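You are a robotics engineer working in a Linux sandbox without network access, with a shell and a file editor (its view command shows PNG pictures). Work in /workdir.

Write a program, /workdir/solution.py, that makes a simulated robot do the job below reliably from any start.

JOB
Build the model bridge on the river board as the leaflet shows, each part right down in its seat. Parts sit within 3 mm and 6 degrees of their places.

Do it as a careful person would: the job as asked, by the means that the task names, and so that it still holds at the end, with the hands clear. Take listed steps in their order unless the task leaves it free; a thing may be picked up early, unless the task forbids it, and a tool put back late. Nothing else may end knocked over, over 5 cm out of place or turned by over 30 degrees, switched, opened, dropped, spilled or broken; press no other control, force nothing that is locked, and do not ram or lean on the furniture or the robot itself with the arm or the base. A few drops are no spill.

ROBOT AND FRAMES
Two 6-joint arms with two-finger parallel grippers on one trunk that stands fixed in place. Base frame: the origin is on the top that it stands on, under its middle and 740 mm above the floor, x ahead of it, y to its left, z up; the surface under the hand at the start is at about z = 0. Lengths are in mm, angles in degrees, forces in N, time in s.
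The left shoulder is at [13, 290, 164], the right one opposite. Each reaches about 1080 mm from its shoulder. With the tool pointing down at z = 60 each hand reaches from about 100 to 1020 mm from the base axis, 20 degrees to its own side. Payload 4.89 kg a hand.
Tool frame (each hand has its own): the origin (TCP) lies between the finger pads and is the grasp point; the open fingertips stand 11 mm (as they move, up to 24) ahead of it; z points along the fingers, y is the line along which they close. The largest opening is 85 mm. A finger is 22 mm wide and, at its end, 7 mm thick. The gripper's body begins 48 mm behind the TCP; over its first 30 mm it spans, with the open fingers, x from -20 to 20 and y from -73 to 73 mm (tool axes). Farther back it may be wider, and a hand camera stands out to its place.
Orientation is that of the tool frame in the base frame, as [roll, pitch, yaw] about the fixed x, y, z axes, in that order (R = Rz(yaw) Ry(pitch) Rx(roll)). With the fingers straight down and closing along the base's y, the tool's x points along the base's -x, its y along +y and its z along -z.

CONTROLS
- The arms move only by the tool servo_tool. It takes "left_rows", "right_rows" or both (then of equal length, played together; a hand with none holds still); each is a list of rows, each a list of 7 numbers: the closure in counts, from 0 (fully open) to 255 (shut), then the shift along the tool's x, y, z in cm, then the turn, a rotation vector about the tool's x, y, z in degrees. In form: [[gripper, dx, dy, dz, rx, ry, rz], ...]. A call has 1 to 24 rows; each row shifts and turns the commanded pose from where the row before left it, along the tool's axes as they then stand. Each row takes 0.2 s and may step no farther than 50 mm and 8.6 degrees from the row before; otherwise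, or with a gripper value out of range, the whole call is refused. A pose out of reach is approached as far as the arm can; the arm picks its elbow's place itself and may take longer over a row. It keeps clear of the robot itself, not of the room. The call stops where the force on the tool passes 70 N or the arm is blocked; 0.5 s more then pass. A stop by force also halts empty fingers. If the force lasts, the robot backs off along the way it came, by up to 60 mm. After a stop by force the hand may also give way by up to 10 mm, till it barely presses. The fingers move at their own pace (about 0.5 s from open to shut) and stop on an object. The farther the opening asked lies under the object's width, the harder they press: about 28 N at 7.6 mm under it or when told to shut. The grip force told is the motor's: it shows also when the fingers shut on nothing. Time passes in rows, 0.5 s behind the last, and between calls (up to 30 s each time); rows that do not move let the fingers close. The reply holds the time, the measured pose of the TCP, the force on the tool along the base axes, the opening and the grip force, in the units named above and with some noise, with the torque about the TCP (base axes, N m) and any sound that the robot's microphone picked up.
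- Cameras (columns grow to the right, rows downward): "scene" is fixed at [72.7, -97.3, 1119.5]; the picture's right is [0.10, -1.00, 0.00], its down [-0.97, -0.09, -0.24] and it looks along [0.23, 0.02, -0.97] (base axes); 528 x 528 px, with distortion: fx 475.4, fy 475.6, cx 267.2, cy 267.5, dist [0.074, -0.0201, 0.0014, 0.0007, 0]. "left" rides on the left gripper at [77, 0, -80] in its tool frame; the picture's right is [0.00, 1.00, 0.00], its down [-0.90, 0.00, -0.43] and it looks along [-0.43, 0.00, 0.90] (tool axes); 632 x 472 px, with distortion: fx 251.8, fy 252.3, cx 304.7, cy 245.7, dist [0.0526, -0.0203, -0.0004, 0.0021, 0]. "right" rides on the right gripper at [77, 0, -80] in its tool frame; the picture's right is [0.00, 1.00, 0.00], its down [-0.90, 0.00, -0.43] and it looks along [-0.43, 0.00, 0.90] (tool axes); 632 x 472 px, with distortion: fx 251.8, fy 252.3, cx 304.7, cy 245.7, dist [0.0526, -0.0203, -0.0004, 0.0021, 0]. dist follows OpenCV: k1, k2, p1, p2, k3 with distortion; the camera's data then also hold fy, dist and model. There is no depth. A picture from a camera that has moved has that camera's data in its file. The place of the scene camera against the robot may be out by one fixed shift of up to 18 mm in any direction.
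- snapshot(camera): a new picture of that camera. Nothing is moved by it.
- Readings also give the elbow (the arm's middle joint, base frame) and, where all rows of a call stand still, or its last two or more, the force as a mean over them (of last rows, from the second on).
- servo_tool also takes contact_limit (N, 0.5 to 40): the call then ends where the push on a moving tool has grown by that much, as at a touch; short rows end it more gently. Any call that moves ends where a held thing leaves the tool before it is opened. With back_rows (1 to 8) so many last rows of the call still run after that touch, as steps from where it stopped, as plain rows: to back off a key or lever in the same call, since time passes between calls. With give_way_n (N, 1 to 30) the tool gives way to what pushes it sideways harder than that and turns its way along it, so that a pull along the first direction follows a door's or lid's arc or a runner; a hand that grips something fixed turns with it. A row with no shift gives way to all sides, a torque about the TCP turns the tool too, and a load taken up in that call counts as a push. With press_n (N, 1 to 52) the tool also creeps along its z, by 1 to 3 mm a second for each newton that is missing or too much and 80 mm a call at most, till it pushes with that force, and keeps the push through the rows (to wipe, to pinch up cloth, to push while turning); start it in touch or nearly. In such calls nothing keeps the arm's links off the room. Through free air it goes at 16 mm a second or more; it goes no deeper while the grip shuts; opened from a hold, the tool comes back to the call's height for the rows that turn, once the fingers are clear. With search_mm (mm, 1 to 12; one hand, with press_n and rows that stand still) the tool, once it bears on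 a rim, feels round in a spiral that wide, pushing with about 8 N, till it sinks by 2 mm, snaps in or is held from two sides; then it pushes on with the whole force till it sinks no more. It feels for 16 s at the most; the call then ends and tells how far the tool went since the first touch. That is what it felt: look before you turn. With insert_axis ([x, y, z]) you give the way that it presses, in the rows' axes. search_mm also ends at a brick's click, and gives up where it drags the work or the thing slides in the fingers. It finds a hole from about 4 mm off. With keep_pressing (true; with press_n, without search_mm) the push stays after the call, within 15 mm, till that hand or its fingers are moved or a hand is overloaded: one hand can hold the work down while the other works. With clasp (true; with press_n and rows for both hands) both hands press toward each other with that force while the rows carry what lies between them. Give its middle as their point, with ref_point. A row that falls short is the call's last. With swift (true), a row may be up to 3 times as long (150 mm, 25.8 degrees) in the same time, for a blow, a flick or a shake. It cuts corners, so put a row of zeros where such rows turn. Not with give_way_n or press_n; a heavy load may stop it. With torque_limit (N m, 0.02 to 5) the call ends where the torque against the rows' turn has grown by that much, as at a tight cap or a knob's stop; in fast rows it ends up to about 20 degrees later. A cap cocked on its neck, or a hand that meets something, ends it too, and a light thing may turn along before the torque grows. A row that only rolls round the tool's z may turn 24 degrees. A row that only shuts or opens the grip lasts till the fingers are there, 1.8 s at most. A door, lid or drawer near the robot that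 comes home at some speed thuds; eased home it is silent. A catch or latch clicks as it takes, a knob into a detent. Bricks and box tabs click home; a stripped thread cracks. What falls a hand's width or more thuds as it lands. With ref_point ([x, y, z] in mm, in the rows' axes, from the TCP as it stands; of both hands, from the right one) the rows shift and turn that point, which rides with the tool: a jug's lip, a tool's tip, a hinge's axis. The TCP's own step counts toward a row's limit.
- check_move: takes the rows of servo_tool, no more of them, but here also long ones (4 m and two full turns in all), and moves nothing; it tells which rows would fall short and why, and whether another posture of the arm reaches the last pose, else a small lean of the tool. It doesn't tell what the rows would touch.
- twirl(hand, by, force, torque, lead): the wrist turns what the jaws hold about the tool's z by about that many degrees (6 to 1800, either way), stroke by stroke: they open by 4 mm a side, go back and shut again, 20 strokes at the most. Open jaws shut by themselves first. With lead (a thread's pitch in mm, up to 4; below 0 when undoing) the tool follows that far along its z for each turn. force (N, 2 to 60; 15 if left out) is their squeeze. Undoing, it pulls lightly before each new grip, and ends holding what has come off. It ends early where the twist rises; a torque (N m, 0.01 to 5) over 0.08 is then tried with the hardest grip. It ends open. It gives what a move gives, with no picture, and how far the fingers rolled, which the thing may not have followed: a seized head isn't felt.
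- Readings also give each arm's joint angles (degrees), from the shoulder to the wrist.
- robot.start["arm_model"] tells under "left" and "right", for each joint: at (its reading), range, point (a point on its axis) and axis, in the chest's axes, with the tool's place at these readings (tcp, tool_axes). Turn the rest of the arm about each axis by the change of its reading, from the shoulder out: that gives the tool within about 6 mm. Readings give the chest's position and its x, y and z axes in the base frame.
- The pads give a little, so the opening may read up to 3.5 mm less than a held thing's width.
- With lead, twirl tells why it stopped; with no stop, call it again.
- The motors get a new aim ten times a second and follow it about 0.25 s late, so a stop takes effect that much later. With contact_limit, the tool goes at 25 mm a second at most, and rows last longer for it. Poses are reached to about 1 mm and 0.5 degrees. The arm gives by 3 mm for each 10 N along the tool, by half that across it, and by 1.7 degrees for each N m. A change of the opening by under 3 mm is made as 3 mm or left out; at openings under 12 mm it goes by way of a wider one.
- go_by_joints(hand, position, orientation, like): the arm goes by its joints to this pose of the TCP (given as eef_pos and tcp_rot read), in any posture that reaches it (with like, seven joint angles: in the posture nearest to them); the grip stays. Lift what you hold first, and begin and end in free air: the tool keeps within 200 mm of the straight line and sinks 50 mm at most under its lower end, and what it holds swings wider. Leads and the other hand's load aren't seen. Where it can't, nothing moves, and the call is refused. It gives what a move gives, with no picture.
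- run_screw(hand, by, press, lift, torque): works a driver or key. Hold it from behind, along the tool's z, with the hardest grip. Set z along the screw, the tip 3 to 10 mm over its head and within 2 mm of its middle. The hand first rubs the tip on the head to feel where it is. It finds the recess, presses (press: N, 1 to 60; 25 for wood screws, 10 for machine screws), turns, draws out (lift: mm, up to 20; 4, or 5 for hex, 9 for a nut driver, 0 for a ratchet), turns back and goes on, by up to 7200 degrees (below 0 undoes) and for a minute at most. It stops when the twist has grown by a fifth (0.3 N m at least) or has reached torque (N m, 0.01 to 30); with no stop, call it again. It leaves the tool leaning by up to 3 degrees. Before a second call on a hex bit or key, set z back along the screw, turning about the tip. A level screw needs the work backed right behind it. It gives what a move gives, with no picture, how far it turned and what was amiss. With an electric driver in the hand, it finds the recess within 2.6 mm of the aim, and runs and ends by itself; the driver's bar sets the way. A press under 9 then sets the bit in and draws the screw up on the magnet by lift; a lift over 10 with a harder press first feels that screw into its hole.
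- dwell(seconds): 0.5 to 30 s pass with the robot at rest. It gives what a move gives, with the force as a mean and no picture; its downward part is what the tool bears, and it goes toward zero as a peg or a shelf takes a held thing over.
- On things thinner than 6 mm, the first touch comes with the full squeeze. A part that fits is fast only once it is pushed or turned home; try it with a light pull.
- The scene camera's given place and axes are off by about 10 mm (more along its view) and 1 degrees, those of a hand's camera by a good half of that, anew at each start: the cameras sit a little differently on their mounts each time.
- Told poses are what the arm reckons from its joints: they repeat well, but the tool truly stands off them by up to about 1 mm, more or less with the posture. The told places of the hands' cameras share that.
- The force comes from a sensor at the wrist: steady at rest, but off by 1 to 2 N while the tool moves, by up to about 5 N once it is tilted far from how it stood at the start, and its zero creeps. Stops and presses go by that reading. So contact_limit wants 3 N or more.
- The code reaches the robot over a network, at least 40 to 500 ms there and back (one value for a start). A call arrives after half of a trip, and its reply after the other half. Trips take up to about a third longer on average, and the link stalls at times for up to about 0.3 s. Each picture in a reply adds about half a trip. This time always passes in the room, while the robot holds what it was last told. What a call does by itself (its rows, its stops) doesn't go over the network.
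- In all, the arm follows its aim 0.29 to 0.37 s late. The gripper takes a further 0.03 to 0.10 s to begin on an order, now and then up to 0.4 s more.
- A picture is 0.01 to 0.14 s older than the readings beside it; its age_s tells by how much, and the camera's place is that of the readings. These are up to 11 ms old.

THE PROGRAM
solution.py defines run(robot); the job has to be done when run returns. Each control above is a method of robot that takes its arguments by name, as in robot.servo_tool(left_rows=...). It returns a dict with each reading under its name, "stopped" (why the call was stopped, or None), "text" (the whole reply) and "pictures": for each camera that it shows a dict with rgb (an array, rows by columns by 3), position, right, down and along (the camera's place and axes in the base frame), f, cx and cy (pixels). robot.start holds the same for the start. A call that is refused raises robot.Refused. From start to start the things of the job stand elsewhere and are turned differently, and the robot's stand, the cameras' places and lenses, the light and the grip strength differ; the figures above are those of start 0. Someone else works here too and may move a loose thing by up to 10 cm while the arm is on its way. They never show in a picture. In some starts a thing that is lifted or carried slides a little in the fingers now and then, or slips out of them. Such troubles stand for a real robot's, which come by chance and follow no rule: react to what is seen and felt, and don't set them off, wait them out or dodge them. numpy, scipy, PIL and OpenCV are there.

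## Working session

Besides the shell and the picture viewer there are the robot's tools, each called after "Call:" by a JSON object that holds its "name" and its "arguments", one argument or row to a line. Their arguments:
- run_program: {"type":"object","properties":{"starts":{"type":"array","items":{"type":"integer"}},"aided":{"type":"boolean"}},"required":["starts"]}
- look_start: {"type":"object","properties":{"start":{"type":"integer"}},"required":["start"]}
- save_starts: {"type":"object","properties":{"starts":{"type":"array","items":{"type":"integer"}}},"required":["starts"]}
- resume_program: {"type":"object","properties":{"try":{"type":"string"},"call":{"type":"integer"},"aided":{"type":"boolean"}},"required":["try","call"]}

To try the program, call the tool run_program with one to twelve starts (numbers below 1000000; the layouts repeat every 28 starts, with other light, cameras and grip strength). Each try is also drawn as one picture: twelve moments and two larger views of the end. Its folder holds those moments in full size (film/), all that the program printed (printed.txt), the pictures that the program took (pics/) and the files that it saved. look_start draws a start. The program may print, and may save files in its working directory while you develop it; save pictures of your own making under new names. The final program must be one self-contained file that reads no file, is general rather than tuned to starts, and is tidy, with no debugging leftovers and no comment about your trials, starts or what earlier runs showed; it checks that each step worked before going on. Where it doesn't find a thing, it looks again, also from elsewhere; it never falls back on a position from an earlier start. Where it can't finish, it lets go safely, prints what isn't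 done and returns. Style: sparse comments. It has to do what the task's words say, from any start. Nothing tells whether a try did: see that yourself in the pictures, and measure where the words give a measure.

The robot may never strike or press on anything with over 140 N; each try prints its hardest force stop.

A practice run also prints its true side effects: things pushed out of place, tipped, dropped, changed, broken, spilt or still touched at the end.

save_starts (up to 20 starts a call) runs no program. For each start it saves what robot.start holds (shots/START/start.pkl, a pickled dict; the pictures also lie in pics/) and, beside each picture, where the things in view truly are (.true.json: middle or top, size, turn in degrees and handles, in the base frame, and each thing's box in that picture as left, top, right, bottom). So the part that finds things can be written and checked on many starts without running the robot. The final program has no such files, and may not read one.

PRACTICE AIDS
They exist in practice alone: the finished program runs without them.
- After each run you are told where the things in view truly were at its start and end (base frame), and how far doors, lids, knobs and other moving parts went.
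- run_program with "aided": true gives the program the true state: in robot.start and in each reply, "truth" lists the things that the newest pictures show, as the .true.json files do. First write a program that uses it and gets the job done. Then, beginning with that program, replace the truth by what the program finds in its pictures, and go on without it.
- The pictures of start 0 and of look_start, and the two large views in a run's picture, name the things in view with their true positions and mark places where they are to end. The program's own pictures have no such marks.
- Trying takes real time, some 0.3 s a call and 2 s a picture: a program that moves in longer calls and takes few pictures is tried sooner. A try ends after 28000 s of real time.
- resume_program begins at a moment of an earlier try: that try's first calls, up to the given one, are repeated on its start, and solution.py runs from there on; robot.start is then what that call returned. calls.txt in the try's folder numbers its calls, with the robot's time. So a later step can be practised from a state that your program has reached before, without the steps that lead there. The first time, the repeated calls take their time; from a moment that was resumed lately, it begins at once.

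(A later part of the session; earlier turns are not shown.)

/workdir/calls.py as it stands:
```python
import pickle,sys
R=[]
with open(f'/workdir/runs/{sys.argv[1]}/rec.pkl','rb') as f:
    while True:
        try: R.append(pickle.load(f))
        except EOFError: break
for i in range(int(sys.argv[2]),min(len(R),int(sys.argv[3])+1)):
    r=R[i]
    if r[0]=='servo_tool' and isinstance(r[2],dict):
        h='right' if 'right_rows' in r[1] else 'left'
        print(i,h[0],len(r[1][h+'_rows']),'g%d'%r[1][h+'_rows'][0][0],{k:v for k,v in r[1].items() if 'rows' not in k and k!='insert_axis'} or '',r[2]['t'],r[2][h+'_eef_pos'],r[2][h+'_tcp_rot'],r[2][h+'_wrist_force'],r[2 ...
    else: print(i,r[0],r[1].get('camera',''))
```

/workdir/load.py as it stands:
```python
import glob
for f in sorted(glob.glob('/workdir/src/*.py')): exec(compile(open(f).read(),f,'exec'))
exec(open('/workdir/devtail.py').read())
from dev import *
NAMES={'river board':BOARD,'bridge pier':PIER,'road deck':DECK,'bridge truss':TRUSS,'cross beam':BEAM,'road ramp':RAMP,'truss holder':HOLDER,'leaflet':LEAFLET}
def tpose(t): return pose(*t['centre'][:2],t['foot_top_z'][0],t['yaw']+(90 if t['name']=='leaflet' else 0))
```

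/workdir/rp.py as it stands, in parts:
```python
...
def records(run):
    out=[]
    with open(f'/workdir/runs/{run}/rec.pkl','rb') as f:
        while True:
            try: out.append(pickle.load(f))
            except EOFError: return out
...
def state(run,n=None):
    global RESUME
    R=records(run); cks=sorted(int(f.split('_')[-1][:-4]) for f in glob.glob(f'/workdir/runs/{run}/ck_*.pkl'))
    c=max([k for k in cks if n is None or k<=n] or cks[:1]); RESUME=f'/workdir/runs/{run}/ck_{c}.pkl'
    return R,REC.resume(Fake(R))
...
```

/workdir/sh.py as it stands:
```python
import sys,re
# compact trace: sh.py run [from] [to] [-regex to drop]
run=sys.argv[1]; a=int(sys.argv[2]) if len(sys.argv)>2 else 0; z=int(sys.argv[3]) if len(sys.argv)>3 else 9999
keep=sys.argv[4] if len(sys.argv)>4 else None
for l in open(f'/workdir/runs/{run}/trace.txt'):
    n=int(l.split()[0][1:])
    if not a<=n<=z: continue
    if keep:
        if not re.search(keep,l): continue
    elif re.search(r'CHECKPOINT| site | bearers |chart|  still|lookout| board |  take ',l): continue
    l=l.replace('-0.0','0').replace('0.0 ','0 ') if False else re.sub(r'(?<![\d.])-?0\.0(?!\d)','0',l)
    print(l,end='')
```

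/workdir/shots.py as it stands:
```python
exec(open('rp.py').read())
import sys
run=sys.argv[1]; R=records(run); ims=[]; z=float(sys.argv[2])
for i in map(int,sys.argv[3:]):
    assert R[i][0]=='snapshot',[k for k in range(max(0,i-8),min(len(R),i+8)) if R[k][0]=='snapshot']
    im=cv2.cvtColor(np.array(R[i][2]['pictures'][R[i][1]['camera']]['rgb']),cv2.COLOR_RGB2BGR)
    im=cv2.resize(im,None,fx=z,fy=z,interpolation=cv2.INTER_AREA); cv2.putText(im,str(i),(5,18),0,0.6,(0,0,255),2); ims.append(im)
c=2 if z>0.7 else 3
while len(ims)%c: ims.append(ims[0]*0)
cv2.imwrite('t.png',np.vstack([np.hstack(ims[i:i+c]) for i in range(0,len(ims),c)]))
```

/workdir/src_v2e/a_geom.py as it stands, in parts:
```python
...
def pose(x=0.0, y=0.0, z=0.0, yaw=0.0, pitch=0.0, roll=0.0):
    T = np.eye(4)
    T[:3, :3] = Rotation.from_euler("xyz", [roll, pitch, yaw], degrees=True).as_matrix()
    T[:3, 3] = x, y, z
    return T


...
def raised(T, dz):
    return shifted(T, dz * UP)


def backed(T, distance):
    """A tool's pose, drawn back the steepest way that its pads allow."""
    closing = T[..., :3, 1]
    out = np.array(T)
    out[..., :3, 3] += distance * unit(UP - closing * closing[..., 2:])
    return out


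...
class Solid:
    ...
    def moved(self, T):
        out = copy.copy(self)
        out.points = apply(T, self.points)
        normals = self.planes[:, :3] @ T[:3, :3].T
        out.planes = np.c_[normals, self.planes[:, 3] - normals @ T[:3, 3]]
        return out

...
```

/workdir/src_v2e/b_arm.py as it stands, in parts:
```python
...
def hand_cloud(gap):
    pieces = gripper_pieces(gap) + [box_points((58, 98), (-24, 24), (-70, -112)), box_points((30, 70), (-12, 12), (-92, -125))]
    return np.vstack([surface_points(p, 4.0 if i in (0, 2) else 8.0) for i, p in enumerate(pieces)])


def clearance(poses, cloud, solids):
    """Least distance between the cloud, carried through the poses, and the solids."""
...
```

```bash
cd /workdir && export OMP_NUM_THREADS=1 OPENBLAS_NUM_THREADS=1 && python - <<'E'
exec(open('/workdir/rp.py').read())
R=records('033_start58')
print(R[330][2]['truth'][3])
for i in range(325,357):
    r=R[i][2]
    if isinstance(r,dict) and r.get('truth'):
        print(i,[(k['name'][-5:],*[np.round(v).astype(int).tolist() if not isinstance(v,(str,dict)) else '' for a,v in k.items() if a not in('name','box','size','box_px')][:3]) for k in r['truth'] if any(w in k['name'] for w in('deck','board','beam'))])
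E
```

```text
{'name': 'bridge pier', 'centre': [215.0, 120.0, 37.0], 'size': [24.0, 56.0, 46.0], 'yaw': -100.0, 'tilt': 0, 'foot_top_z': [14.0, 60.0]}
325 [('board', [199, 34, 10], 80, 0), (' deck', [200, 34, 55], -100, 0), (' beam', [193, -94, 24], -10, 83), (' beam', [199, 34, 122], -100, 0), (' beam', [193, -8, 122], 80, 0)]
326 [('board', [199, 34, 10], 80, 0), (' deck', [200, 34, 55], -100, 0), (' beam', [193, -94, 24], -10, 83), (' beam', [199, 34, 122], -100, 0), (' beam', [193, -8, 122], 80, 0)]
327 [('board', [199, 34, 10], 80, 0), (' deck', [200, 34, 55], -100, 0), (' beam', [193, -94, 24], -10, 83), (' beam', [199, 34, 122], -100, 0), (' beam', [193, -8, 122], 80, 0)]
328 [('board', [199, 34, 10], 80, 0), (' deck', [200, 34, 55], -100, 0), (' beam', [193, -94, 24], -10, 83), (' beam', [199, 34, 122], -100, 0), (' beam', [193, -8, 122], 80, 0)]
329 [('board', [199, 34, 10], 80, 0), (' deck', [200, 34, 55], -100, 0), (' beam', [193, -94, 24], -10, 83), (' beam', [199, 34, 122], -100, 0), (' beam', [193, -8, 122], 80, 0)]
330 [('board', [199, 34, 10], 80, 0), (' deck', [200, 34, 55], -100, 0), (' beam', [193, -94, 24], -10, 83), (' beam', [199, 34, 122], -100, 0), (' beam', [193, -8, 122], 80, 0)]
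331 [('board', [199, 34, 10], 80, 0), (' deck', [200, 34, 55], -100, 0), (' beam', [193, -94, 24], -10, 83), (' beam', [199, 34, 122], -100, 0), (' beam', [193, -8, 122], 80, 0)]
332 [('board', [199, 34, 10], 80, 0), (' deck', [200, 34, 55], -100, 0), (' beam', [193, -94, 24], -10, 83), (' beam', [199, 34, 122], -100, 0), (' beam', [193, -8, 122], 80, 0)]
333 [('board', [199, 34, 10], 80, 0), (' deck', [200, 34, 55], -100, 0), (' beam', [193, -94, 24], -10, 83), (' beam', [199, 34, 122], -100, 0), (' beam', [193, -8, 122], 80, 0)]
334 [('board', [199, 34, 10], 80, 0), (' deck', [200, 34, 55], -100, 0), (' beam', [193, -94, 24], -11, 83), (' beam', [199, 34, 122], -100, 0), (' beam', [193, -8, 122], 80, 0)]
335 [('board', [199, 34, 10], 80, 0), (' deck', [200, 34, 55], -100, 0), (' beam', [193, -94, 24], -10, 83), (' beam', [199, 34, 122], -100, 0), (' beam', [193, -8, 122], 80, 0)]
336 [('board', [199, 34, 10], 80, 0), (' deck', [198, 34, 59], -100, 7), (' beam', [192, -94, 48], -11, 83), (' beam', [186, 37, 125], -100, 7), (' beam', [180, -5, 125], 80, 7)]
337 [('board', [199, 34, 10], 80, 0), (' deck', [198, 34, 59], -100, 7), (' beam', [192, -94, 48], -11, 83), (' beam', [186, 37, 125], -100, 7), (' beam', [180, -5, 125], 80, 7)]
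338 [('board', [199, 34, 10], 80, 0), (' deck', [137, 49, 22], -100, 35), (' beam', [261, -107, 102], 103, 22), (' beam', [96, 57, 75], -100, 35), (' beam', [89, 15, 75], 80, 35)]
339 [('board', [199, 34, 10], 80, 0), (' deck', [137, 49, 22], -100, 35), (' beam', [281, -120, 38], -179, 10), (' beam', [96, 57, 75], -100, 35), (' beam', [89, 15, 75], 80, 35)]
340 [('board', [199, 34, 10], 80, 0), (' deck', [137, 49, 22], -100, 35), (' beam', [281, -120, 11], -179, 10), (' beam', [96, 57, 75], -100, 35), (' beam', [89, 15, 75], 80, 35)]
341 [('board', [199, 34, 10], 80, 0), (' deck', [137, 49, 22], -100, 35), (' beam', [281, -120, 11], -179, 10), (' beam', [96, 57, 75], -100, 35), (' beam', [89, 15, 75], 80, 35)]
342 [('board', [199, 34, 10], 80, 0), (' deck', [137, 49, 22], -100, 35), (' beam', [280, -120, 10], -178, 0), (' beam', [96, 57, 75], -100, 35), (' beam', [89, 15, 75], 80, 35)]
343 [('board', [199, 34, 10], 80, 0), (' deck', [137, 49, 22], -100, 35), (' beam', [280, -120, 10], -178, 0), (' beam', [96, 57, 75], -100, 35), (' beam', [89, 15, 75], 80, 35)]
344 [('board', [199, 34, 10], 80, 0), (' deck', [137, 49, 22], -100, 35), (' beam', [280, -120, 10], -178, 0), (' beam', [96, 57, 75], -100, 35), (' beam', [89, 15, 75], 80, 35)]
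345 [('board', [199, 34, 10], 80, 0), (' deck', [137, 49, 22], -100, 35), (' beam', [280, -120, 10], -178, 0), (' beam', [96, 57, 75], -100, 35), (' beam', [89, 15, 75], 80, 35)]
346 [('board', [199, 34, 10], 80, 0), (' deck', [137, 49, 22], -100, 35), (' beam', [280, -120, 10], -178, 0), (' beam', [96, 57, 75], -100, 35), (' beam', [89, 15, 75], 80, 35)]
347 [('board', [199, 34, 10], 80, 0), (' deck', [137, 49, 22], -100, 35), (' beam', [280, -120, 10], -178, 0), (' beam', [96, 57, 75], -100, 35), (' beam', [89, 15, 75], 80, 35)]
348 [('board', [199, 34, 10], 80, 0), (' deck', [137, 49, 22], -100, 35), (' beam', [280, -120, 10], -178, 0), (' beam', [96, 57, 75], -100, 35), (' beam', [89, 15, 75], 80, 35)]
349 [('board', [199, 34, 10], 80, 0), (' deck', [137, 49, 22], -100, 35), (' beam', [280, -120, 10], -178, 0), (' beam', [96, 57, 75], -100, 35), (' beam', [89, 15, 75], 80, 35)]
350 [('board', [199, 34, 10], 80, 0), (' deck', [137, 49, 22], -100, 35), (' beam', [280, -120, 10], -178, 0), (' beam', [96, 57, 75], -100, 35), (' beam', [89, 15, 75], 80, 35)]
351 [('board', [199, 34, 10], 80, 0), (' deck', [137, 49, 22], -100, 35), (' beam', [279, -120, 10], -178, 1), (' beam', [96, 57, 75], -100, 35), (' beam', [89, 15, 75], 80, 35)]
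352 [('board', [199, 34, 10], 80, 0), (' deck', [137, 49, 22], -100, 35), (' beam', [279, -120, 34], -178, 1), (' beam', [96, 57, 75], -100, 35), (' beam', [89, 15, 75], 80, 35)]
353 [('board', [199, 34, 10], 80, 0), (' deck', [137, 49, 22], -100, 35), (' beam', [279, -120, 34], -178, 1), (' beam', [96, 57, 75], -100, 35), (' beam', [89, 15, 75], 80, 35)]
354 [('board', [199, 34, 10], 80, 0), (' deck', [137, 49, 22], -100, 35), (' beam', [196, 21, 170], -100, 1), (' beam', [96, 57, 75], -100, 35), (' beam', [89, 15, 75], 80, 35)]
355 [('board', [199, 34, 10], 80, 0), (' deck', [137, 49, 22], -100, 35), (' beam', [196, 21, 170], -100, 1), (' beam', [96, 57, 75], -100, 35), (' beam', [89, 15, 75], 80, 35)]
356 [('board', [199, 34, 10], 80, 0), (' deck', [137, 49, 22], -100, 35), (' beam', [196, 21, 290], -100, 1), (' beam', [96, 57, 75], -100, 35), (' beam', [89, 15, 75], 80, 35)]
```

```bash
cd /workdir && cat src/b_arm.py; sed -n 60,152p src/a_geom.py
```

```text
# ---------------------------------------------------------------- the robot's own shape

SHOULDER = {"left": np.array([60.0, 420.0, 164.0]), "right": np.array([60.0, -420.0, 164.0])}
SIDE = {"left": -1.0, "right": 1.0}
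UPPER, FOREARM, WRIST_OFFSET, WRIST_LINK, TOOL_LENGTH = 425.0, 392.0, 134.0, 100.0, 242.0
LINK_RADII = np.array([64, 60, 50, 55, 38, 40, 40, 40, 40, 24, 20], float)
LINK_PAIRS = [(i, j) for i in (0, 1, 2) for j in range(5, 13)] + [(4, j) for j in range(7, 13)]
# The gaps that are kept between one link and another; the last two links stand for the load.
MARGINS = np.array([[38] * 6 + [30] * 3 + [22, 22, 48, 48]] + [[38] * 10 + [22] * 3] * 4)
MAST = (np.array([[0, 0, 0], [-105, 0, 110], [-5, 0, 110]], float),
        np.array([[0, 0, 20], [55, 0, 110], [-190, 0, 950]], float), np.array([52.0, 27.0, 22.0]))


def segment_gap(a0, a1, b0, b1):
    u, v, w = a1 - a0, b1 - b0, a0 - b0
    a, b, c, d, e = dot(u, u) + 1e-9, dot(u, v), dot(v, v) + 1e-9, dot(u, w), dot(v, w)
    s = np.clip((b * e - c * d) / np.maximum(a * c - b * b, 1e-9), 0, 1)
    t = np.clip((b * s + e) / c, 0, 1)
    s = np.clip((b * t - d) / a, 0, 1)
    return np.linalg.norm(w + s[..., None] * u - t[..., None] * v, axis=-1)


class Posture:
    """Elbow-up inverse kinematics for a batch of tool poses, with the links and the load as capsules."""

    def __init__(self, hand, poses, load=None):
        T = np.asarray(poses).reshape(-1, 4, 4)
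        base, side = SHOULDER[hand], SIDE[hand]
        tx, ty, tz, tcp = (T[:, :3, i] for i in range(4))
        wrist = tcp - TOOL_LENGTH * tz
        d = wrist - base
        span = np.hypot(d[:, 0], d[:, 1])
        pan = np.arctan2(d[:, 1], d[:, 0]) - side * np.arcsin(np.clip(WRIST_OFFSET / span, 0, 1))
        out = np.c_[np.cos(pan), np.sin(pan), 0 * pan]
        left = np.cross(UP, out)
        aside = side * left
        link = unit(np.cross(tz, left))
        knuckle = wrist - WRIST_LINK * link - WRIST_OFFSET * aside
        r, h = dot(knuckle - base, out), knuckle[:, 2] - base[2]
        bend = np.arccos(np.clip((r * r + h * h - UPPER ** 2 - FOREARM ** 2) / (2 * UPPER * FOREARM), -1, 1))
        lift = np.arctan2(r, h) - np.arctan2(FOREARM * np.sin(bend), UPPER + FOREARM * np.cos(bend))
        upper = np.sin(lift)[:, None] * out + np.cos(lift)[:, None] * UP
        elbow = base + UPPER * upper
        self.pan, self.lift, self.bend = np.degrees([pan, lift, bend])
        self.roll = np.degrees(np.arctan2(dot(np.cross(link, tx), tz), -dot(link, tx)))
        self.reserve = UPPER + FOREARM - 3 - np.hypot(r, h)
        self.within = ((span > WRIST_OFFSET + 25) & (np.abs(self.pan) < 165) & (self.lift > -90) & (self.lift < 108)
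                       & (self.bend < 162) & (np.abs(self.roll) < 171))
        ends = [(base * [1, 1, 0] + 0 * d, base + 20 * UP + 0 * d),
                (base + 38 * aside, base + 158 * aside),
                (base + 138 * aside, base + 138 * aside + 400 * upper),
                (elbow + 27 * aside, elbow + 147 * aside),
                (elbow + 7 * aside, knuckle + 7 * aside),
                (knuckle - 13 * aside, knuckle + 127 * aside),
                (wrist - 110 * link, wrist + 10 * link),
                (wrist - 20 * tz, wrist + 60 * tz),
                (wrist + 60 * tz, tcp - 85 * tz),
                (tcp - 35 * tz - 48 * ty, tcp - 35 * tz + 48 * ty),
                (tcp - 100 * tz + 40 * tx, tcp - 92 * tz + 82 * tx)]
        self.hand, self.radii = hand, LINK_RADII
        if load:
            order, half = np.argsort(load.shape.size), np.diag(load.shape.size - load.shape.size.min()) / 2
            for side in (half[order[1]], -half[order[1]]):
                ends.append([tcp + T[:, :3, :3] @ apply(load.T, load.shape.middle + side + s * half[order[2]]) for s in (1, -1)])
            self.radii = np.r_[LINK_RADII, [load.shape.size.min() / 2] * 2]
        self.a, self.b = (np.stack(e, 1) for e in zip(*ends))

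    def gaps_to(self, a, b, radii):
        gaps = segment_gap(self.a[:, :, None], self.b[:, :, None], a, b) - self.radii[:, None] - radii
        return gaps.min((1, 2))

    def slack(self):
        """For each pose, the room to spare before the arm would refuse it for its joints, itself, the mast or the other arm's foot."""
        i, j = np.array([pair for pair in LINK_PAIRS if pair[1] < len(self.radii)]).T
        own = segment_gap(self.a[:, i], self.b[:, i], self.a[:, j], self.b[:, j]) - self.radii[i] - self.radii[j]
        foot = SHOULDER[OTHER[self.hand]]
        across = segment_gap(self.a, self.b, foot * [1, 1, 0], foot + 20 * UP) - self.radii - LINK_RADII[0]
        gaps = np.c_[own - MARGINS[i, j], across - MARGINS[0, :len(self.radii)], self.gaps_to(*MAST) - 16, self.reserve / 2]
        return np.where(self.within, gaps.min(1), -99.0)

    def slack_to(self, other):
        return self.gaps_to(other.a[:, None], other.b[:, None], other.radii) - 24


def fingertip(gap):
    return float(np.interp(gap, [0, 18, 32, 45, 65, 85], [24.1, 24.2, 23.4, 21.8, 17.4, 10.9]))


def gripper_pieces(gap):
    """Corner points of the two fingers, their linkages and the palm, in the tool frame."""
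    tip, half, pieces = fingertip(gap), gap / 2, []
    for s in (1, -1):
        pieces.append(np.r_[box_points((-11, 11), (s * half, s * (half + 7)), (tip, tip - 38)),
                            box_points((-8, 8), (s * (half + 13),), (tip - 20, tip - 38))])
        pieces.append(np.r_[box_points((-13.5, 13.5), (s * (half + 1), s * (half + 19)), (tip - 38, tip - 50)),
                            box_points((-13.5, 13.5), (s * (0.6 * half + 47),), (0.6 * tip - 55, 0.6 * tip - 72)),
                            box_points((-19.5, 19.5), (s * half, s * (half + 14)), (tip - 50,)),
                            box_points((-19.5, 19.5), (s * 6, s * 30), (-75, -82))])
    pieces.append(np.r_[box_points((-20, 20), (-36, 36), (-62, -140)), box_points((-37, 37), (-18, 18), (-64, -140))])
    return pieces


def surface_points(corners, step):
    points = []
    for a, b, c in corners[ConvexHull(corners).simplices]:
        n = int(max(np.linalg.norm(b - a), np.linalg.norm(c - a), np.linalg.norm(c - b)) / step * 1.5) + 1
        points += [a + (b - a) * i / n + (c - a) * j / n for i in range(n + 1) for j in range(n + 1 - i)]
    points = np.array(points)
    return np.r_[corners, points[np.unique(np.round(points / step), axis=0, return_index=True)[1]]]


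@functools.cache
def hand_cloud(gap):
    pieces = gripper_pieces(gap) + [box_points((58, 98), (-24, 24), (-70, -112)), box_points((30, 70), (-12, 12), (-92, -125))]
    return np.vstack([surface_points(p, 4.0 if i in (0, 2) else 8.0) for i, p in enumerate(pieces)])


def clearance(poses, cloud, solids):
    """Least distance between the cloud, carried through the poses, and the solids."""
    poses = np.asarray(poses).reshape(-1, 4, 4)
    points = (cloud @ poses[:, :3, :3].transpose(0, 2, 1) + poses[:, None, :3, 3])
    low, high, least = points.min(1), points.max(1), 40.0
    for solid in solids:
        near = ((low < solid.points.max(0) + least) & (high > solid.points.min(0) - least)).all(1)
        if near.any():
            least = min(least, solid.distance(points[near].reshape(-1, 3)).min())
    return least


def link_clearance(posture, solids):
    """For each pose, the distance of the links from the solids; shoulder and hand are surer of their places than the rest."""
    t = np.linspace(0, 1, 9)[:, None, None, None]
    points = posture.a[:, 1:9] * (1 - t) + posture.b[:, 1:9] * t
    radii = np.broadcast_to(LINK_RADII[1:9] - [10, 0, 0, 0, 0, 0, 0, 10], points.shape[:3])
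    gaps, low = np.full(radii.shape, 40.0), points[..., 2] - radii - 40
    for solid in solids:
        near = low < solid.points[:, 2].max()
        gaps[near] = np.minimum(gaps[near], solid.distance(points[near]) - radii[near])
    return gaps.min((0, 2))


def between(A, B, step=30.0, turn=8.0):
    """Poses on the straight way from A (left out) to B."""
    spin = untwist(inv(A) @ B)[3:]
    shift = B[:3, 3] - A[:3, 3]
    n = max(1, int(np.ceil(max(np.linalg.norm(shift) / step, np.linalg.norm(spin) / turn))))
    return [shifted(A @ twist(np.r_[0, 0, 0, spin * i / n]), shift * i / n) for i in range(1, n + 1)]


def sweep(hand, A, B, arc):
    """Poses from A (left out) to B, straight or round the shoulder, turning the way that the wrist allows."""
    ends = Posture(hand, [A, B])
    yaws, leans = [], []
    for T, guess in zip((A, B), ends.pan + ends.roll):
        spin = swing(-UP, T[:3, 2])
        yaws.append(guess + wrap(heading(twist(np.r_[0, 0, 0, -spin]) @ T @ FINGERS_DOWN) - guess))
        leans.append(spin @ pose(yaw=yaws[-1])[:3, :3])

    def places(t):
        line = A[:3, 3] * (1 - t) + B[:3, 3] * t
        a, b = (complex(*(T[:2, 3] - SHOULDER[hand][:2])) for T in (A, B))
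        z = (abs(a) * (1 - t) + abs(b) * t) * np.exp(1j * (np.angle(a) * (1 - t) + np.angle(b) * t))
        return np.c_[SHOULDER[hand][:2] + np.c_[z.real, z.imag], line[:, 2]] if arc else line

    length = np.linalg.norm(np.diff(places(np.linspace(0, 1, 20)[:, None]), axis=0), axis=1).sum()
    turn = np.hypot(yaws[1] - yaws[0], np.linalg.norm(leans[1] - leans[0]))
    t = np.linspace(0, 1, int(max(length / 44, turn / 8)) + 2)[1:, None]
    headings = twists(places(t), UP * (yaws[0] * (1 - t) + yaws[1] * t))
    return list(headings @ twists(0 * t * UP, leans[0] * (1 - t) + leans[1] * t) @ FINGERS_DOWN)


def detours(hand, A, B, load, slack):
    """Ways from A to B by two stops drawn at random, for tight corners; the shortest first."""
    def free(a, b):
        return Posture(hand, sweep(hand, a, b, False), load).slack().min() > slack

    rng, line = np.random.default_rng(0), np.array([A] + sweep(hand, A, B, False))
    stops = line[rng.integers(len(line), size=400)] @ twists(np.zeros((400, 3)), rng.normal(0, [14, 14, 30], (400, 3)))
    stops[:, :3, 3] += np.c_[rng.normal(0, 70, (400, 2)), rng.exponential(50, 400)]
    stops = stops[Posture(hand, stops, load).slack() > 4][:160]
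    ways = [[A, a, b, B] for a, b in itertools.product([T for T in stops if free(A, T)], [T for T in stops if free(T, B)])]
    ways.sort(key=lambda way: np.linalg.norm(np.diff(way, axis=0)[:, :3] * [100, 100, 100, 1], axis=(1, 2)).sum())
    return (way for way in ways[:400] if free(way[1], way[2]))
def apply(T, points):
    return np.asarray(points) @ T[:3, :3].T + T[:3, 3]


def shifted(T, by):
    out = T.copy()
    out[:3, 3] += by
    return out


def raised(T, dz):
    return shifted(T, dz * UP)


def backed(T, distance):
    """A tool's pose, drawn back the steepest way that its pads allow."""
    closing = T[..., :3, 1]
    out = np.array(T)
    out[..., :3, 3] += distance * unit(UP - closing * closing[..., 2:])
    return out


def turned(T, spin, about):
    """A pose turned by a rotation vector about a point, both in the base frame."""
    return pose(*about) @ twist(np.r_[0, 0, 0, spin]) @ pose(*-about) @ T


def swing(a, b):
    """The least turn that takes one direction to another."""
    return unit(np.cross(a, b)) * np.degrees(np.arccos(np.clip(a @ b, -1, 1)))


def heading(T):
    return np.degrees(np.arctan2(T[1, 0], T[0, 0]))


def lean(T):
    return np.degrees(np.arccos(np.clip(T[2, 2], -1, 1)))


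def wrap(angle, period=360.0):
    return (angle + period / 2) % period - period / 2


def unit(v):
    return v / np.maximum(np.linalg.norm(v, axis=-1, keepdims=True), 1e-9)


def dot(a, b):
    return np.einsum("...i,...i->...", a, b)


def by_axis(axis, along, across, about, tip):
    """Figures for the shifts and turns of a frame, by whether its axes lie along this direction or across it."""
    on = np.abs(axis) > 0.7
    return np.r_[np.where(on, along, across), np.where(on, about, tip)]


def box_points(xs, ys, zs):
    return np.array(list(itertools.product(xs, ys, zs)), float)


class Solid:
    """Convex hull of some points, in one colour; a round one shows no creases."""

    def __init__(self, points, colour="any", round_=False):
        hull = ConvexHull(points)
        self.points = np.asarray(points, float)[hull.vertices]
        self.planes = np.unique(hull.equations.round(4) + 0.0, axis=0)
        self.colour, self.round = colour, round_

    def edges(self):
        on = np.abs(self.points @ self.planes[:, :3].T + self.planes[:, 3]) < 0.04
        return [(self.points[i], self.points[j]) for i, j in itertools.combinations(range(len(on)), 2)
                if (on[i] & on[j]).sum() >= 2]

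    def moved(self, T):
        out = copy.copy(self)
        out.points = apply(T, self.points)
        normals = self.planes[:, :3] @ T[:3, :3].T
        out.planes = np.c_[normals, self.planes[:, 3] - normals @ T[:3, 3]]
        return out

    def distance(self, points):
        return (points @ self.planes[:, :3].T + self.planes[:, 3]).max(-1)

    def meet(self, eye, rays):
        """How far along each ray from the eye the solid begins (inf: never), and at which face."""
        rate = rays @ self.planes[:, :3].T
        t = -(self.planes[:, :3] @ eye + self.planes[:, 3]) / np.where(np.abs(rate) < 1e-9, 1e-9, rate)
        entering = np.where(rate < -1e-9, t, -np.inf)
        near, far = entering.max(1), np.where(rate < -1e-9, np.inf, t).min(1)
        return np.where((near < far) & (far > 0), near, np.inf), entering.argmax(1)
```

```bash
cd /workdir && export OMP_NUM_THREADS=1 OPENBLAS_NUM_THREADS=1 && python - <<'E'
exec(open('/workdir/rp.py').read())
R,b=state('033_start58',326)
site=b.room.site
mem={i:(s.name,moved(s.bodies,site.T@T)) for i,(s,T) in enumerate(site.shape.members)}
def M(i): r=R[i][2]; return pose(*r['right_eef_pos'],*r['right_tcp_rot'][::-1])
for i,g in ((332,82),(335,62),(336,62)):
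    print(i,{n+str(k):round(clearance(M(i),hand_cloud(g),bd),1) for k,(n,bd) in mem.items()})
T=M(335)
for dz in range(0,90,6):
    A=raised(T,dz); B=backed(T,dz); C=T@pose(z=-dz)
    print(dz,[round(clearance(P,hand_cloud(62),mem[3][1]+mem[4][1]+mem[5][1]),1) for P in (A,B,C)])
print(T[:3,:3].round(2))
E
```

```text
332 {'board0': np.float64(-1.2), 'pier1': np.float64(13.4), 'pier2': 40.0, 'deck3': np.float64(12.3), 'truss4': 40.0, 'truss5': np.float64(16.7), 'beam6': 40.0, 'beam7': 40.0}
335 {'board0': np.float64(-4.2), 'pier1': np.float64(3.4), 'pier2': 40.0, 'deck3': np.float64(5.6), 'truss4': 40.0, 'truss5': np.float64(18.1), 'beam6': 40.0, 'beam7': 40.0}
336 {'board0': np.float64(19.7), 'pier1': np.float64(8.6), 'pier2': 40.0, 'deck3': np.float64(1.9), 'truss4': 40.0, 'truss5': np.float64(10.8), 'beam6': 40.0, 'beam7': 40.0}
0 [np.float64(5.6), np.float64(5.6), np.float64(5.6)]
6 [np.float64(3.4), np.float64(3.0), np.float64(5.7)]
12 [np.float64(2.3), np.float64(1.6), np.float64(8.2)]
18 [np.float64(2.2), np.float64(1.2), np.float64(11.2)]
24 [np.float64(2.2), np.float64(0.8), np.float64(14.1)]
30 [np.float64(4.2), np.float64(3.3), np.float64(17.1)]
36 [np.float64(6.5), np.float64(6.4), np.float64(20.1)]
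42 [np.float64(8.9), np.float64(8.4), np.float64(23.0)]
48 [np.float64(11.8), np.float64(10.0), np.float64(26.0)]
54 [np.float64(13.9), np.float64(13.7), np.float64(28.9)]
60 [np.float64(19.9), np.float64(19.7), np.float64(31.9)]
66 [np.float64(25.9), np.float64(25.7), np.float64(34.9)]
72 [np.float64(29.4), np.float64(31.6), 40.0]
78 [np.float64(32.0), np.float64(36.1), 40.0]
84 [np.float64(34.6), np.float64(39.0), 40.0]
[[-0.43  0.81 -0.39]
 [ 0.5   0.57  0.65]
 [ 0.75  0.08 -0.66]]
```

```bash
cd /workdir && export OMP_NUM_THREADS=1 OPENBLAS_NUM_THREADS=1 && cat runs/033_start64/printed.txt; python sh.py 033_start64 0 9999 'SETBACK|move |examined|took|laid|STOP' | cut -c1-170 | sed -n 1,200p | grep -n "" | tail -62
```

```text
the pier slipped (test, 0.46)
the deck slipped (test, 0.65)
the beam slipped (test, 0.99)
the beam was not gripped
the ramp slipped (test, 0.12)
the ramp slipped (test, 0.69)
the ramp is no longer where it was
the ramp was not gripped
no way was found to bring a ramp to its seat
no way was found to bring a ramp to its seat
no way was found to bring a ramp to its seat
no way was found to bring a ramp to its seat
no way was found to bring a ramp to its seat
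no way was found to bring a ramp to its seat
no way was found to bring a ramp to its seat
no way was found to bring a ramp to its seat
no way was found to bring a ramp to its seat
Not in place: 1 x ramp
35:#370 move beam left 2.15 [153.6 153.2 26.1] 117.30 0.37 30 to [270.2 62.1 112.8] True
36:#377 took False 20.10 [-0.2 0 1.1 0.2 0 0] [-0.6 0.8 7.0]
37:#379 SETBACK the beam was not gripped 578.80 [151.7 155.8 4.3]
38:#392 examined beam [149.7 160.5 20.0] 4 0.82 0.91 4.00 [159.9 161.8 4.7 19.6 -88.2 23.4]
39:#392 move beam right 53.93 [150.8 157.9 20.6] 27.39 2.42 82 to [160.0 120.0 5.0] False
40:#403 took False 62.10 [-0.4 -0.3 -0.3 -0.2 -0.1 -0.1] [-0.8 -0.1 1.4]
41:#408 laid beam [159.1 120.4 6.5 0.1 -90.0 0.2] 1.46
42:#410 move beam left 21.01 [137.7 120.3 22.0] 180.20 45.00 82 to [160.0 120.0 0] False
43:#421 took False 62.10 [0.1 1.0 -0.1 -0.1 -0.2 0.1] [-0.2 0.2 1.2]
44:#427 laid beam [159.5 121.3 1.2 0 -0.2 179.8] 1.16
45:#429 move beam left 1.68 [159.5 121.3 28.2] 269.84 0.00 30 to [270.2 62.1 112.8] True
46:#436 took False 9.90 [0.5 -0.1 -0.4 -0.1 0.2 0] [0.1 -0.3 1.1]
47:#449 move ramp right 1.59 [344.7 -241.6 33.9] 200.88 0.91 64 to [261.4 -97.5 14.1] True
48:#455 move ramp left 2.06 [389.9 -178.7 30.9] 196.91 0.96 64 to [279.0 222.0 14.6] True
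49:#467 took False 44.10 [-0.5 -0.8 -0.1 0 -0.3 0.1] [0.5 0 0.7]
50:#472 SETBACK the ramp slipped (test, 0.12) 739.20 [403.1 -175.9 66.2]
51:#490 examined ramp [373.9 -147.0 27.6] 4 0.73 0.79 4.00 [388.3 -158.3 22.6 11.2 -121.5 -120.8]
52:#490 move ramp left 2.27 [211.8 -281.1 33.6] 356.49 0.58 64 to [278.7 221.5 14.8] True
53:#501 took False 44.10 [0.1 0 0.3 -0.1 0 0] [0.6 -0.1 0.8]
54:#516 move ramp right 53.22 [357.4 -145.0 36.4] 1.16 0.69 59 to [320.0 -240.0 22.0] False
55:#525 took False 41.10 [0 0.1 -0.9 -0.1 -0.2 -0.1] [-0.9 -0.4 1.1]
56:#530 SETBACK the ramp slipped (test, 0.69) 828.30 [307.5 -219.4 62.6]
57:#548 examined ramp [308.5 -231.0 27.6] 4 0.50 0.76 4.00 [319.5 -209.8 21.0 -15.3 120.1 -117.9]
58:#548 move ramp right 43.96 [308.2 -230.6 35.8] 25.92 44.22 59 to [200.0 -280.0 55.0] False
59:#557 took False 40.80 [0.1 0 -0.4 -0.1 -0.1 0.1] [-1.6 0.5 -1.2]
60:#564 laid ramp [200.5 -279.9 64.6 -90.8 52.5 91.1] 9.48
61:#566 move ramp right 17.67 [182.7 -249.4 24.7] 120.20 50.00 64 to [261.9 -97.1 14.7] True
62:#571 SETBACK the ramp is no longer where it was 895.70 [188.4 -259.2 55.0]
63:#583 examined ramp [198.9 -271.1 27.6] 4 0.58 0.69 4.00 [182.9 -251.7 54.5 53.0 78.0 -53.0]
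64:#583 move ramp left 53.56 [187.3 -262.8 62.4] 291.71 0.25 64 to [160.0 -120.0 55.0] False
65:#594 took False 63.90 [-0.5 0.2 0.3 -0.1 0.2 0] [0.4 -0.1 3.5]
66:#596 SETBACK the ramp was not gripped 935.60 [191.9 -274.5 54.1]
67:#622 examined ramp [354.1 -693.5 27.6] 4 0.17 0.25 0.74 [326.5 -576.4 202.4 -52.0 -23.3 12.3]
68:#646 examined ramp [554.3 473.6 27.6] 4 0.03 1.00 0.88 [427.5 240.4 231.5 27.5 103.1 122.9]
69:#677 SETBACK no way was found to bring a ramp to its seat 1048.10 None
70:#689 examined ramp [437.3 -249.5 27.6] 4 0.19 1.00 1.00 [282.9 -29.2 193.1 13.8 96.6 2.1]
71:#702 examined ramp [-8.5 -342.3 27.6] 4 0.42 0.45 0.79 [106.2 -138.5 214.9 159.1 -28.3 -60.3]
72:#716 examined ramp [326.7 510.6 27.6] 4 0.18 0.56 3.00 [306.2 574.7 58.2 103.9 -93.1 36.6]
73:#740 examined ramp [-432.9 229.6 27.6] 4 0.18 0.34 0.79 [-210.0 209.7 217.4 -5.7 104.6 95.5]
74:#781 examined ramp [446.9 -832.2 27.6] 4 0.14 0.27 0.95 [407.1 -684.3 231.2 -17.5 24.2 108.3]
75:#786 SETBACK no way was found to bring a ramp to its seat 1215.80 None
76:#803 examined ramp [-6.9 -334.2 27.6] 4 0.47 0.43 0.57 [116.0 -178.8 157.3 -54.9 -84.3 -107.8]
77:#852 examined ramp [-435.2 232.8 27.6] 4 0.15 0.37 0.69 [-232.6 229.5 236.3 14.5 135.5 -6.1]
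78:#881 SETBACK no way was found to bring a ramp to its seat 1358.00 None
79:#898 examined ramp [-3.2 -331.3 27.6] 4 0.41 0.39 0.51 [118.8 -178.8 155.4 -53.1 -82.3 -108.1]
80:#966 SETBACK no way was found to bring a ramp to its seat 1481.30 None
81:#983 examined ramp [-6.1 -333.7 27.6] 4 0.47 0.46 0.57 [116.1 -168.9 158.4 -72.2 -97.1 -105.4]
82:#1032 examined ramp [-433.7 231.2 27.6] 4 0.28 0.39 0.88 [-220.2 205.2 209.8 -11.0 111.7 93.6]
83:#1059 examined ramp [408.0 931.9 27.6] 4 0.39 0.82 3.75 [397.1 928.2 26.9 -75.0 73.4 -67.0]
84:#1063 SETBACK no way was found to bring a ramp to its seat 1633.60 None
85:#1081 examined ramp [-4.9 -335.0 27.6] 4 0.49 0.41 0.51 [114.8 -176.3 160.9 -56.9 -99.4 -94.1]
86:#1093 examined ramp [325.0 511.2 27.6] 4 0.23 0.58 3.00 [303.0 576.4 64.4 -135.5 19.6 -81.0]
87:#1117 examined ramp [-433.4 229.7 27.6] 4 0.28 0.25 0.69 [-215.2 204.5 217.9 -8.5 116.5 89.6]
88:#1160 SETBACK no way was found to bring a ramp to its seat 1780.00 None
89:#1177 examined ramp [-8.0 -334.6 27.6] 4 0.48 0.21 0.32 [105.6 -182.0 177.0 -49.2 -90.6 -103.5]
90:#1245 SETBACK no way was found to bring a ramp to its seat 1902.50 None
91:#1263 examined ramp [-5.2 -333.4 27.6] 4 0.44 0.47 0.60 [99.6 -181.0 181.3 -83.0 47.8 36.7]
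92:#1296 examined ramp [-48.8 133.3 27.6] 4 0.29 0.26 1.29 [88.2 95.9 131.1 43.1 28.8 97.7]
93:#1348 SETBACK no way was found to bring a ramp to its seat 2051.10 None
94:#1366 examined ramp [-5.1 -334.7 27.6] 4 0.63 0.37 0.53 [116.3 -180.4 157.4 -62.3 -90.6 -106.2]
95:#1402 examined ramp [-433.0 229.6 27.6] 4 0.21 0.32 0.69 [-210.5 205.7 224.6 5.1 117.3 85.0]
96:#1445 SETBACK no way was found to bring a ramp to its seat 2195.70 None
```

```bash
cd /workdir && export OMP_NUM_THREADS=1 OPENBLAS_NUM_THREADS=1 && cat > tru.py <<'E'
exec(open('/workdir/rp.py').read())
import sys
run=sys.argv[1]; a,z=map(int,sys.argv[2:4]); w=sys.argv[4].split(','); R=records(run); last=None
for i in range(a,min(z+1,len(R))):
    r=R[i][2]
    if isinstance(r,dict) and r.get('truth'):
        s=[(k['name'].split()[-1],*np.round(k['centre']).astype(int).tolist(),'y%d'%round(k['yaw']),'t%d'%k['tilt']) for k in r['truth'] if any(x in k['name'] for x in w) and 'centre' in k]
        if s!=last: print(i,R[i][0][:5],' | '.join(' '.join(map(str,t)) for t in s))
        last=s
E
python tru.py 033_start64 516 625 ramp; python calls.py 033_start64 555 600 | cut -c1-170; python shots.py 033_start64 0.5 548 552 566 571 583 589 2>&1 | tail -1
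```

```text
516 snaps ramp 384 -135 22 y-169 t90 | ramp 281 222 38 y-93 t0
523 servo ramp 385 -134 22 y-169 t90 | ramp 281 222 38 y-93 t0
524 servo ramp 385 -134 22 y-170 t90 | ramp 281 222 38 y-93 t0
526 servo ramp 385 -134 46 y-170 t90 | ramp 281 222 38 y-93 t0
528 servo ramp 308 -219 61 y-150 t90 | ramp 281 222 38 y-93 t0
529 servo ramp 317 -214 22 y-144 t90 | ramp 281 222 38 y-93 t0
556 servo ramp 317 -215 22 y-144 t90 | ramp 281 222 38 y-93 t0
558 servo ramp 317 -215 46 y-144 t90 | ramp 281 222 38 y-93 t0
560 servo ramp 216 -276 90 y113 t110 | ramp 281 222 38 y-93 t0
561 servo ramp 198 -277 78 y120 t111 | ramp 281 222 38 y-93 t0
562 servo ramp 198 -277 60 y120 t111 | ramp 281 222 38 y-93 t0
565 servo ramp 190 -266 55 y-74 t90 | ramp 281 222 38 y-93 t0
566 servo ramp 192 -274 55 y112 t91 | ramp 281 222 38 y-93 t0
567 servo ramp 192 -274 55 y-68 t90 | ramp 281 222 38 y-93 t0
591 servo ramp 192 -274 55 y-7 t90 | ramp 281 222 38 y-93 t0
592 servo ramp 192 -274 55 y-57 t90 | ramp 281 222 38 y-93 t0
593 servo ramp 192 -274 55 y-58 t90 | ramp 281 222 38 y-93 t0
594 servo ramp 192 -274 55 y-57 t90 | ramp 281 222 38 y-93 t0
595 servo ramp 192 -274 55 y-123 t90 | ramp 281 222 38 y-93 t0
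596 servo ramp 191 -273 114 y116 t91 | ramp 281 222 38 y-93 t0
598 servo ramp 462 491 371 y-173 t95 | ramp 281 222 38 y-93 t0
603 servo ramp 462 491 371 y-173 t96 | ramp 281 222 38 y-93 t0
624 servo ramp 392 3 315 y-122 t98 | ramp 281 222 38 y-93 t0
555 r 2 g126  862.8 [309.3, -230.6, 36.8] [-180.0, -45.1, -154.6] [-1.5, 0.4, -1.5] 43.2  
556 r 2 g147  864.2 [309.3, -230.6, 36.9] [180.0, -45.1, -154.5] [-1.7, 0.2, -1.2] 40.8  
557 r 2 g255  865.5 [309.3, -230.6, 36.9] [180.0, -45.1, -154.6] [-1.7, 0.6, -1.3] 40.8  
558 r 3 g255  866.9 [309.4, -230.7, 61.2] [180.0, -45.1, -154.6] [-1.1, 1.4, -2.6] 40.8  
559 check_move 
560 r 24 g255  872.5 [216.8, -254.7, 80.7] [-168.7, 33.6, 58.4] [-1.7, 1.2, -1.4] 40.8  
561 r 7 g255  874.6 [204.0, -258.4, 66.5] [-165.8, 44.1, 40.2] [-1.2, 0.3, -2.0] 40.8  
562 r 12 g255 {'contact_limit': 3.5} 877.0 [204.6, -257.9, 48.3] [-165.8, 44.2, 40.2] [-1.1, 0.8, -0.8] 40.8 stopped in row 9 (ri 
563 r 4 g255 {'press_n': 5} 878.5 [204.7, -257.8, 48.2] [-165.9, 44.3, 40.1] [-1.7, 0.8, 3.5] 40.8  
564 r 4 g255 {'press_n': 5} 880.0 [204.8, -257.8, 48.2] [-165.9, 44.3, 40.1] [-1.5, 0.8, 3.0] 40.8  
565 r 2 g102  881.8 [204.8, -257.9, 48.2] [-165.9, 44.2, 40.2] [-1.0, 0.7, -1.3] 51.6  
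566 r 7 g102  883.9 [209.2, -266.8, 105.7] [-165.9, 44.2, 40.2] [-1.6, 0.9, -2.0] 51.6  
567 r 2 g63  885.4 [209.2, -266.8, 105.6] [-165.9, 44.2, 40.2] [-1.6, 0.8, -2.4] 64.5  
568 check_move 
569 r 24 g63  891.0 [194.5, -257.2, 139.5] [-175.5, -10.4, -171.1] [-1.1, 0.2, 0.4] 64.5  
570 r 20 g63  895.7 [182.9, -249.9, 85.4] [-179.7, -50.1, -60.1] [-1.6, 1.7, 2.1] 64.5  
571 snapshot right
572 check_move 
573 r 16 g63  899.9 [199.0, -246.0, 260.2] [-179.9, 0.0, -128.7] [-0.4, 0.2, 0.1] 64.5  
574 snapshot right
575 check_move 
576 r 4 g63  901.7 [220.3, -248.8, 180.2] [180.0, -0.1, -133.1] [-0.1, 0.2, 0.8] 64.5  
577 snapshot right
578 check_move 
579 r 11 g63  904.8 [185.2, -243.6, 179.5] [-179.8, -0.1, -63.5] [-0.4, 0.0, 0.6] 64.5  
580 snapshot right
581 check_move 
582 r 20 g63  909.7 [227.4, -283.6, 180.1] [179.8, 0.1, 157.0] [-0.5, 0.3, 0.9] 64.5  
583 snapshot right
584 l 2 g63  916.5 [291.4, 66.6, 239.9] [-179.9, 0.0, -169.7] [0.8, -0.4, 0.4] 63.9  
585 check_move 
586 r 15 g63  920.3 [112.4, -124.7, 499.8] [179.9, 0.0, -100.1] [0.0, 0.3, 0.1] 64.5  
587 check_move 
588 l 14 g63  923.9 [185.8, -263.1, 122.5] [179.7, 0.4, 111.4] [0.5, -0.1, 0.6] 63.9  
589 snapshot left
590 l 1 g63  925.1 [186.9, -263.8, 114.2] [-179.9, 0.7, 111.4] [0.3, 0.0, 0.5] 63.9  
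591 l 11 g63 {'contact_limit': 8} 928.3 [187.1, -262.8, 62.2] [-179.9, 0.7, 111.4] [0.8, 0.1, 2.6] 64.5  
592 l 2 g111  929.6 [187.1, -262.8, 62.1] [-179.8, 0.6, 111.4] [0.8, -0.2, 3.7] 63.9  
593 l 2 g132  930.7 [187.1, -262.8, 62.1] [-179.8, 0.6, 111.4] [0.3, 0.2, 3.5] 63.9  
594 l 2 g255  931.8 [187.1, -262.9, 62.1] [-179.8, 0.6, 111.4] [0.4, -0.2, 3.3] 63.9  
595 l 2 g63  933.6 [187.2, -262.7, 61.7] [-179.9, 0.6, 111.4] [0.1, 0.0, 1.1] 64.8  
596 l 6 g63  935.6 [186.8, -262.4, 121.4] [-179.9, 0.6, 111.4] [0.8, -0.5, -1.1] 64.5  
597 check_move 
598 l 24 g63  941.2 [454.6, 489.7, 379.5] [179.8, 0.0, -170.2] [0.6, -0.8, -0.5] 64.5  
599 check_move 
600 r 9 g63  943.8 [203.7, -261.9, 259.4] [179.7, 0.0, -132.2] [-0.5, 0.8, 0.8] 64.5  
AssertionError: [571]
```

```bash
cd /workdir && export OMP_NUM_THREADS=1 OPENBLAS_NUM_THREADS=1 && cat runs/033_start56/printed.txt; python sh.py 033_start56 0 9999 'SETBACK|move |examined|laid|STOP|  take|gone|doubt' | cut -c1-150 | awk '/deck slipped/{f=1} f' | head -50
```

```text
the pier slipped (test, 0.79)
the deck slipped (test, 0.69)
no way was found to bring a deck to its seat
no way was found to bring a deck to its seat
no way was found to bring a deck to its seat
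the beam slipped (test, 0.78)
the ramp is no longer where it was
the ramp slipped (test, 0.85)
the ramp is no longer where it was
the ramp slipped (test, 0.62)
The bridge is built.
#121 SETBACK the deck slipped (test, 0.69) 208.80 [262.3 173.5 80.6]
#228 SETBACK no way was found to bring a deck to its seat 404.80 None
#334 SETBACK no way was found to bring a deck to its seat 598.20 None
#405 SETBACK no way was found to bring a deck to its seat 720.70 None
#476 examined deck [315.3 254.4 14.0] 4 0.71 0.53 3.36 [289.4 168.7 15.0 25.4 19.3 72.9]
#476   take deck left 4.63 [-0.5 0.1 -0.9] [0 0 1.0]
#476 move deck left 7.79 [303.9 173.0 37.5] 74.68 29.77 78 to [360.0 160.0 0] False
#495 laid deck [359.6 160.1 0.3 -0.1 0 60.2] 0.22
#497 move deck left 1.32 [359.6 160.1 21.4] 60.20 0.00 78 to [197.8 79.4 48.0] True
#519 move truss left 1.56 [409.2 -4.3 81.5] 67.15 0.34 26 to [219.0 73.9 53.5] True
#541 move truss left 1.67 [450.6 -21.3 80.1] 67.19 0.10 26 to [177.4 85.2 53.3] True
#563 move beam left 1.76 [445.8 115.3 28.0] 143.39 0.17 30 to [209.4 119.6 112.7] True
#576 SETBACK the beam slipped (test, 0.78) 1020.90 [270.5 160.5 142.3]
#594 examined beam [275.0 160.8 20.0] 4 0.80 0.87 4.00 [271.1 156.2 18.7 -3.5 5.9 134.1]
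#594 move beam right 2.12 [486.9 -232.7 28.0] 351.39 0.18 30 to [198.3 79.7 112.6] True
#616 move beam right 2.59 [450.7 -378.7 29.6] 336.50 10.07 30 to [187.3 39.8 112.5] True
#636   take beam left 1.84 [0 -0.1 -1.0] [0 0 1.0]
#636 move beam left 3.81 [285.0 173.1 50.4] 224.12 5.38 30 to [320.0 120.0 0] False
#650 laid beam [319.2 121.2 -1.0 0 -0.4 179.5] -1.15
#652 move beam left 1.63 [319.2 121.1 28.2] 269.50 0.00 30 to [209.8 121.1 112.1] True
#672 move ramp left 2.32 [216.0 -283.7 33.0] 9.02 0.62 64 to [240.8 234.3 13.7] True
#678 doubt ramp 0.66 0.07 1.00 210
#678 SETBACK the ramp is no longer where it was 1197.60 [202.2 -286.0 23.6]
#693 examined ramp [202.9 -286.4 27.6] 4 0.82 0.77 3.42 [202.8 -284.5 -1.0 2.7 0.6 11.1]
#693 move ramp right 6.30 [382.4 -443.6 35.6] 15.60 20.06 64 to [240.8 234.3 13.7] True
#709 SETBACK the ramp slipped (test, 0.85) 1251.20 [397.5 116.7 73.2]
#780 examined ramp [362.8 78.7 27.6] 4 0.73 0.44 4.00 [389.6 112.7 -0.2 0.3 -1.1 -89.1]
#780 move ramp left 1.29 [389.2 99.0 33.3] 270.88 1.01 64 to [240.1 234.7 14.2] True
#784 doubt ramp 0.04 0.02 1.00 210
#784 move ramp left 1.37 [457.9 137.5 31.8] 271.70 0.48 64 to [240.1 234.7 14.2] True
#788 doubt ramp 0.57 0.15 1.00 210
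#788 SETBACK the ramp is no longer where it was 1377.10 [457.4 151.5 22.3]
#830 examined ramp [176.3 331.2 27.6] 4 0.14 0.45 3.70 [238.8 266.5 62.4 -24.5 -122.0 5.6]
#865 move ramp left 4.69 [215.0 -283.8 33.9] 190.67 10.06 64 to [156.0 -74.1 14.8] True
#903 examined ramp [426.4 133.4 27.6] 4 0.73 0.45 4.00 [456.8 151.9 -1.0 -0.4 0.1 -88.3]
#903 move ramp right 2.22 [457.4 138.0 32.4] 271.68 0.36 64 to [241.8 233.3 14.1] True
#919 SETBACK the ramp slipped (test, 0.62) 1599.10 [394.3 186.3 60.6]
#1002 examined ramp [389.7 198.5 27.6] 4 0.68 0.36 3.76 [386.4 184.1 0.4 -1.5 0.2 -103.0]
#1002 move ramp left 1.13 [383.9 170.8 34.0] 256.95 1.28 64 to [240.0 234.1 14.1] True
```

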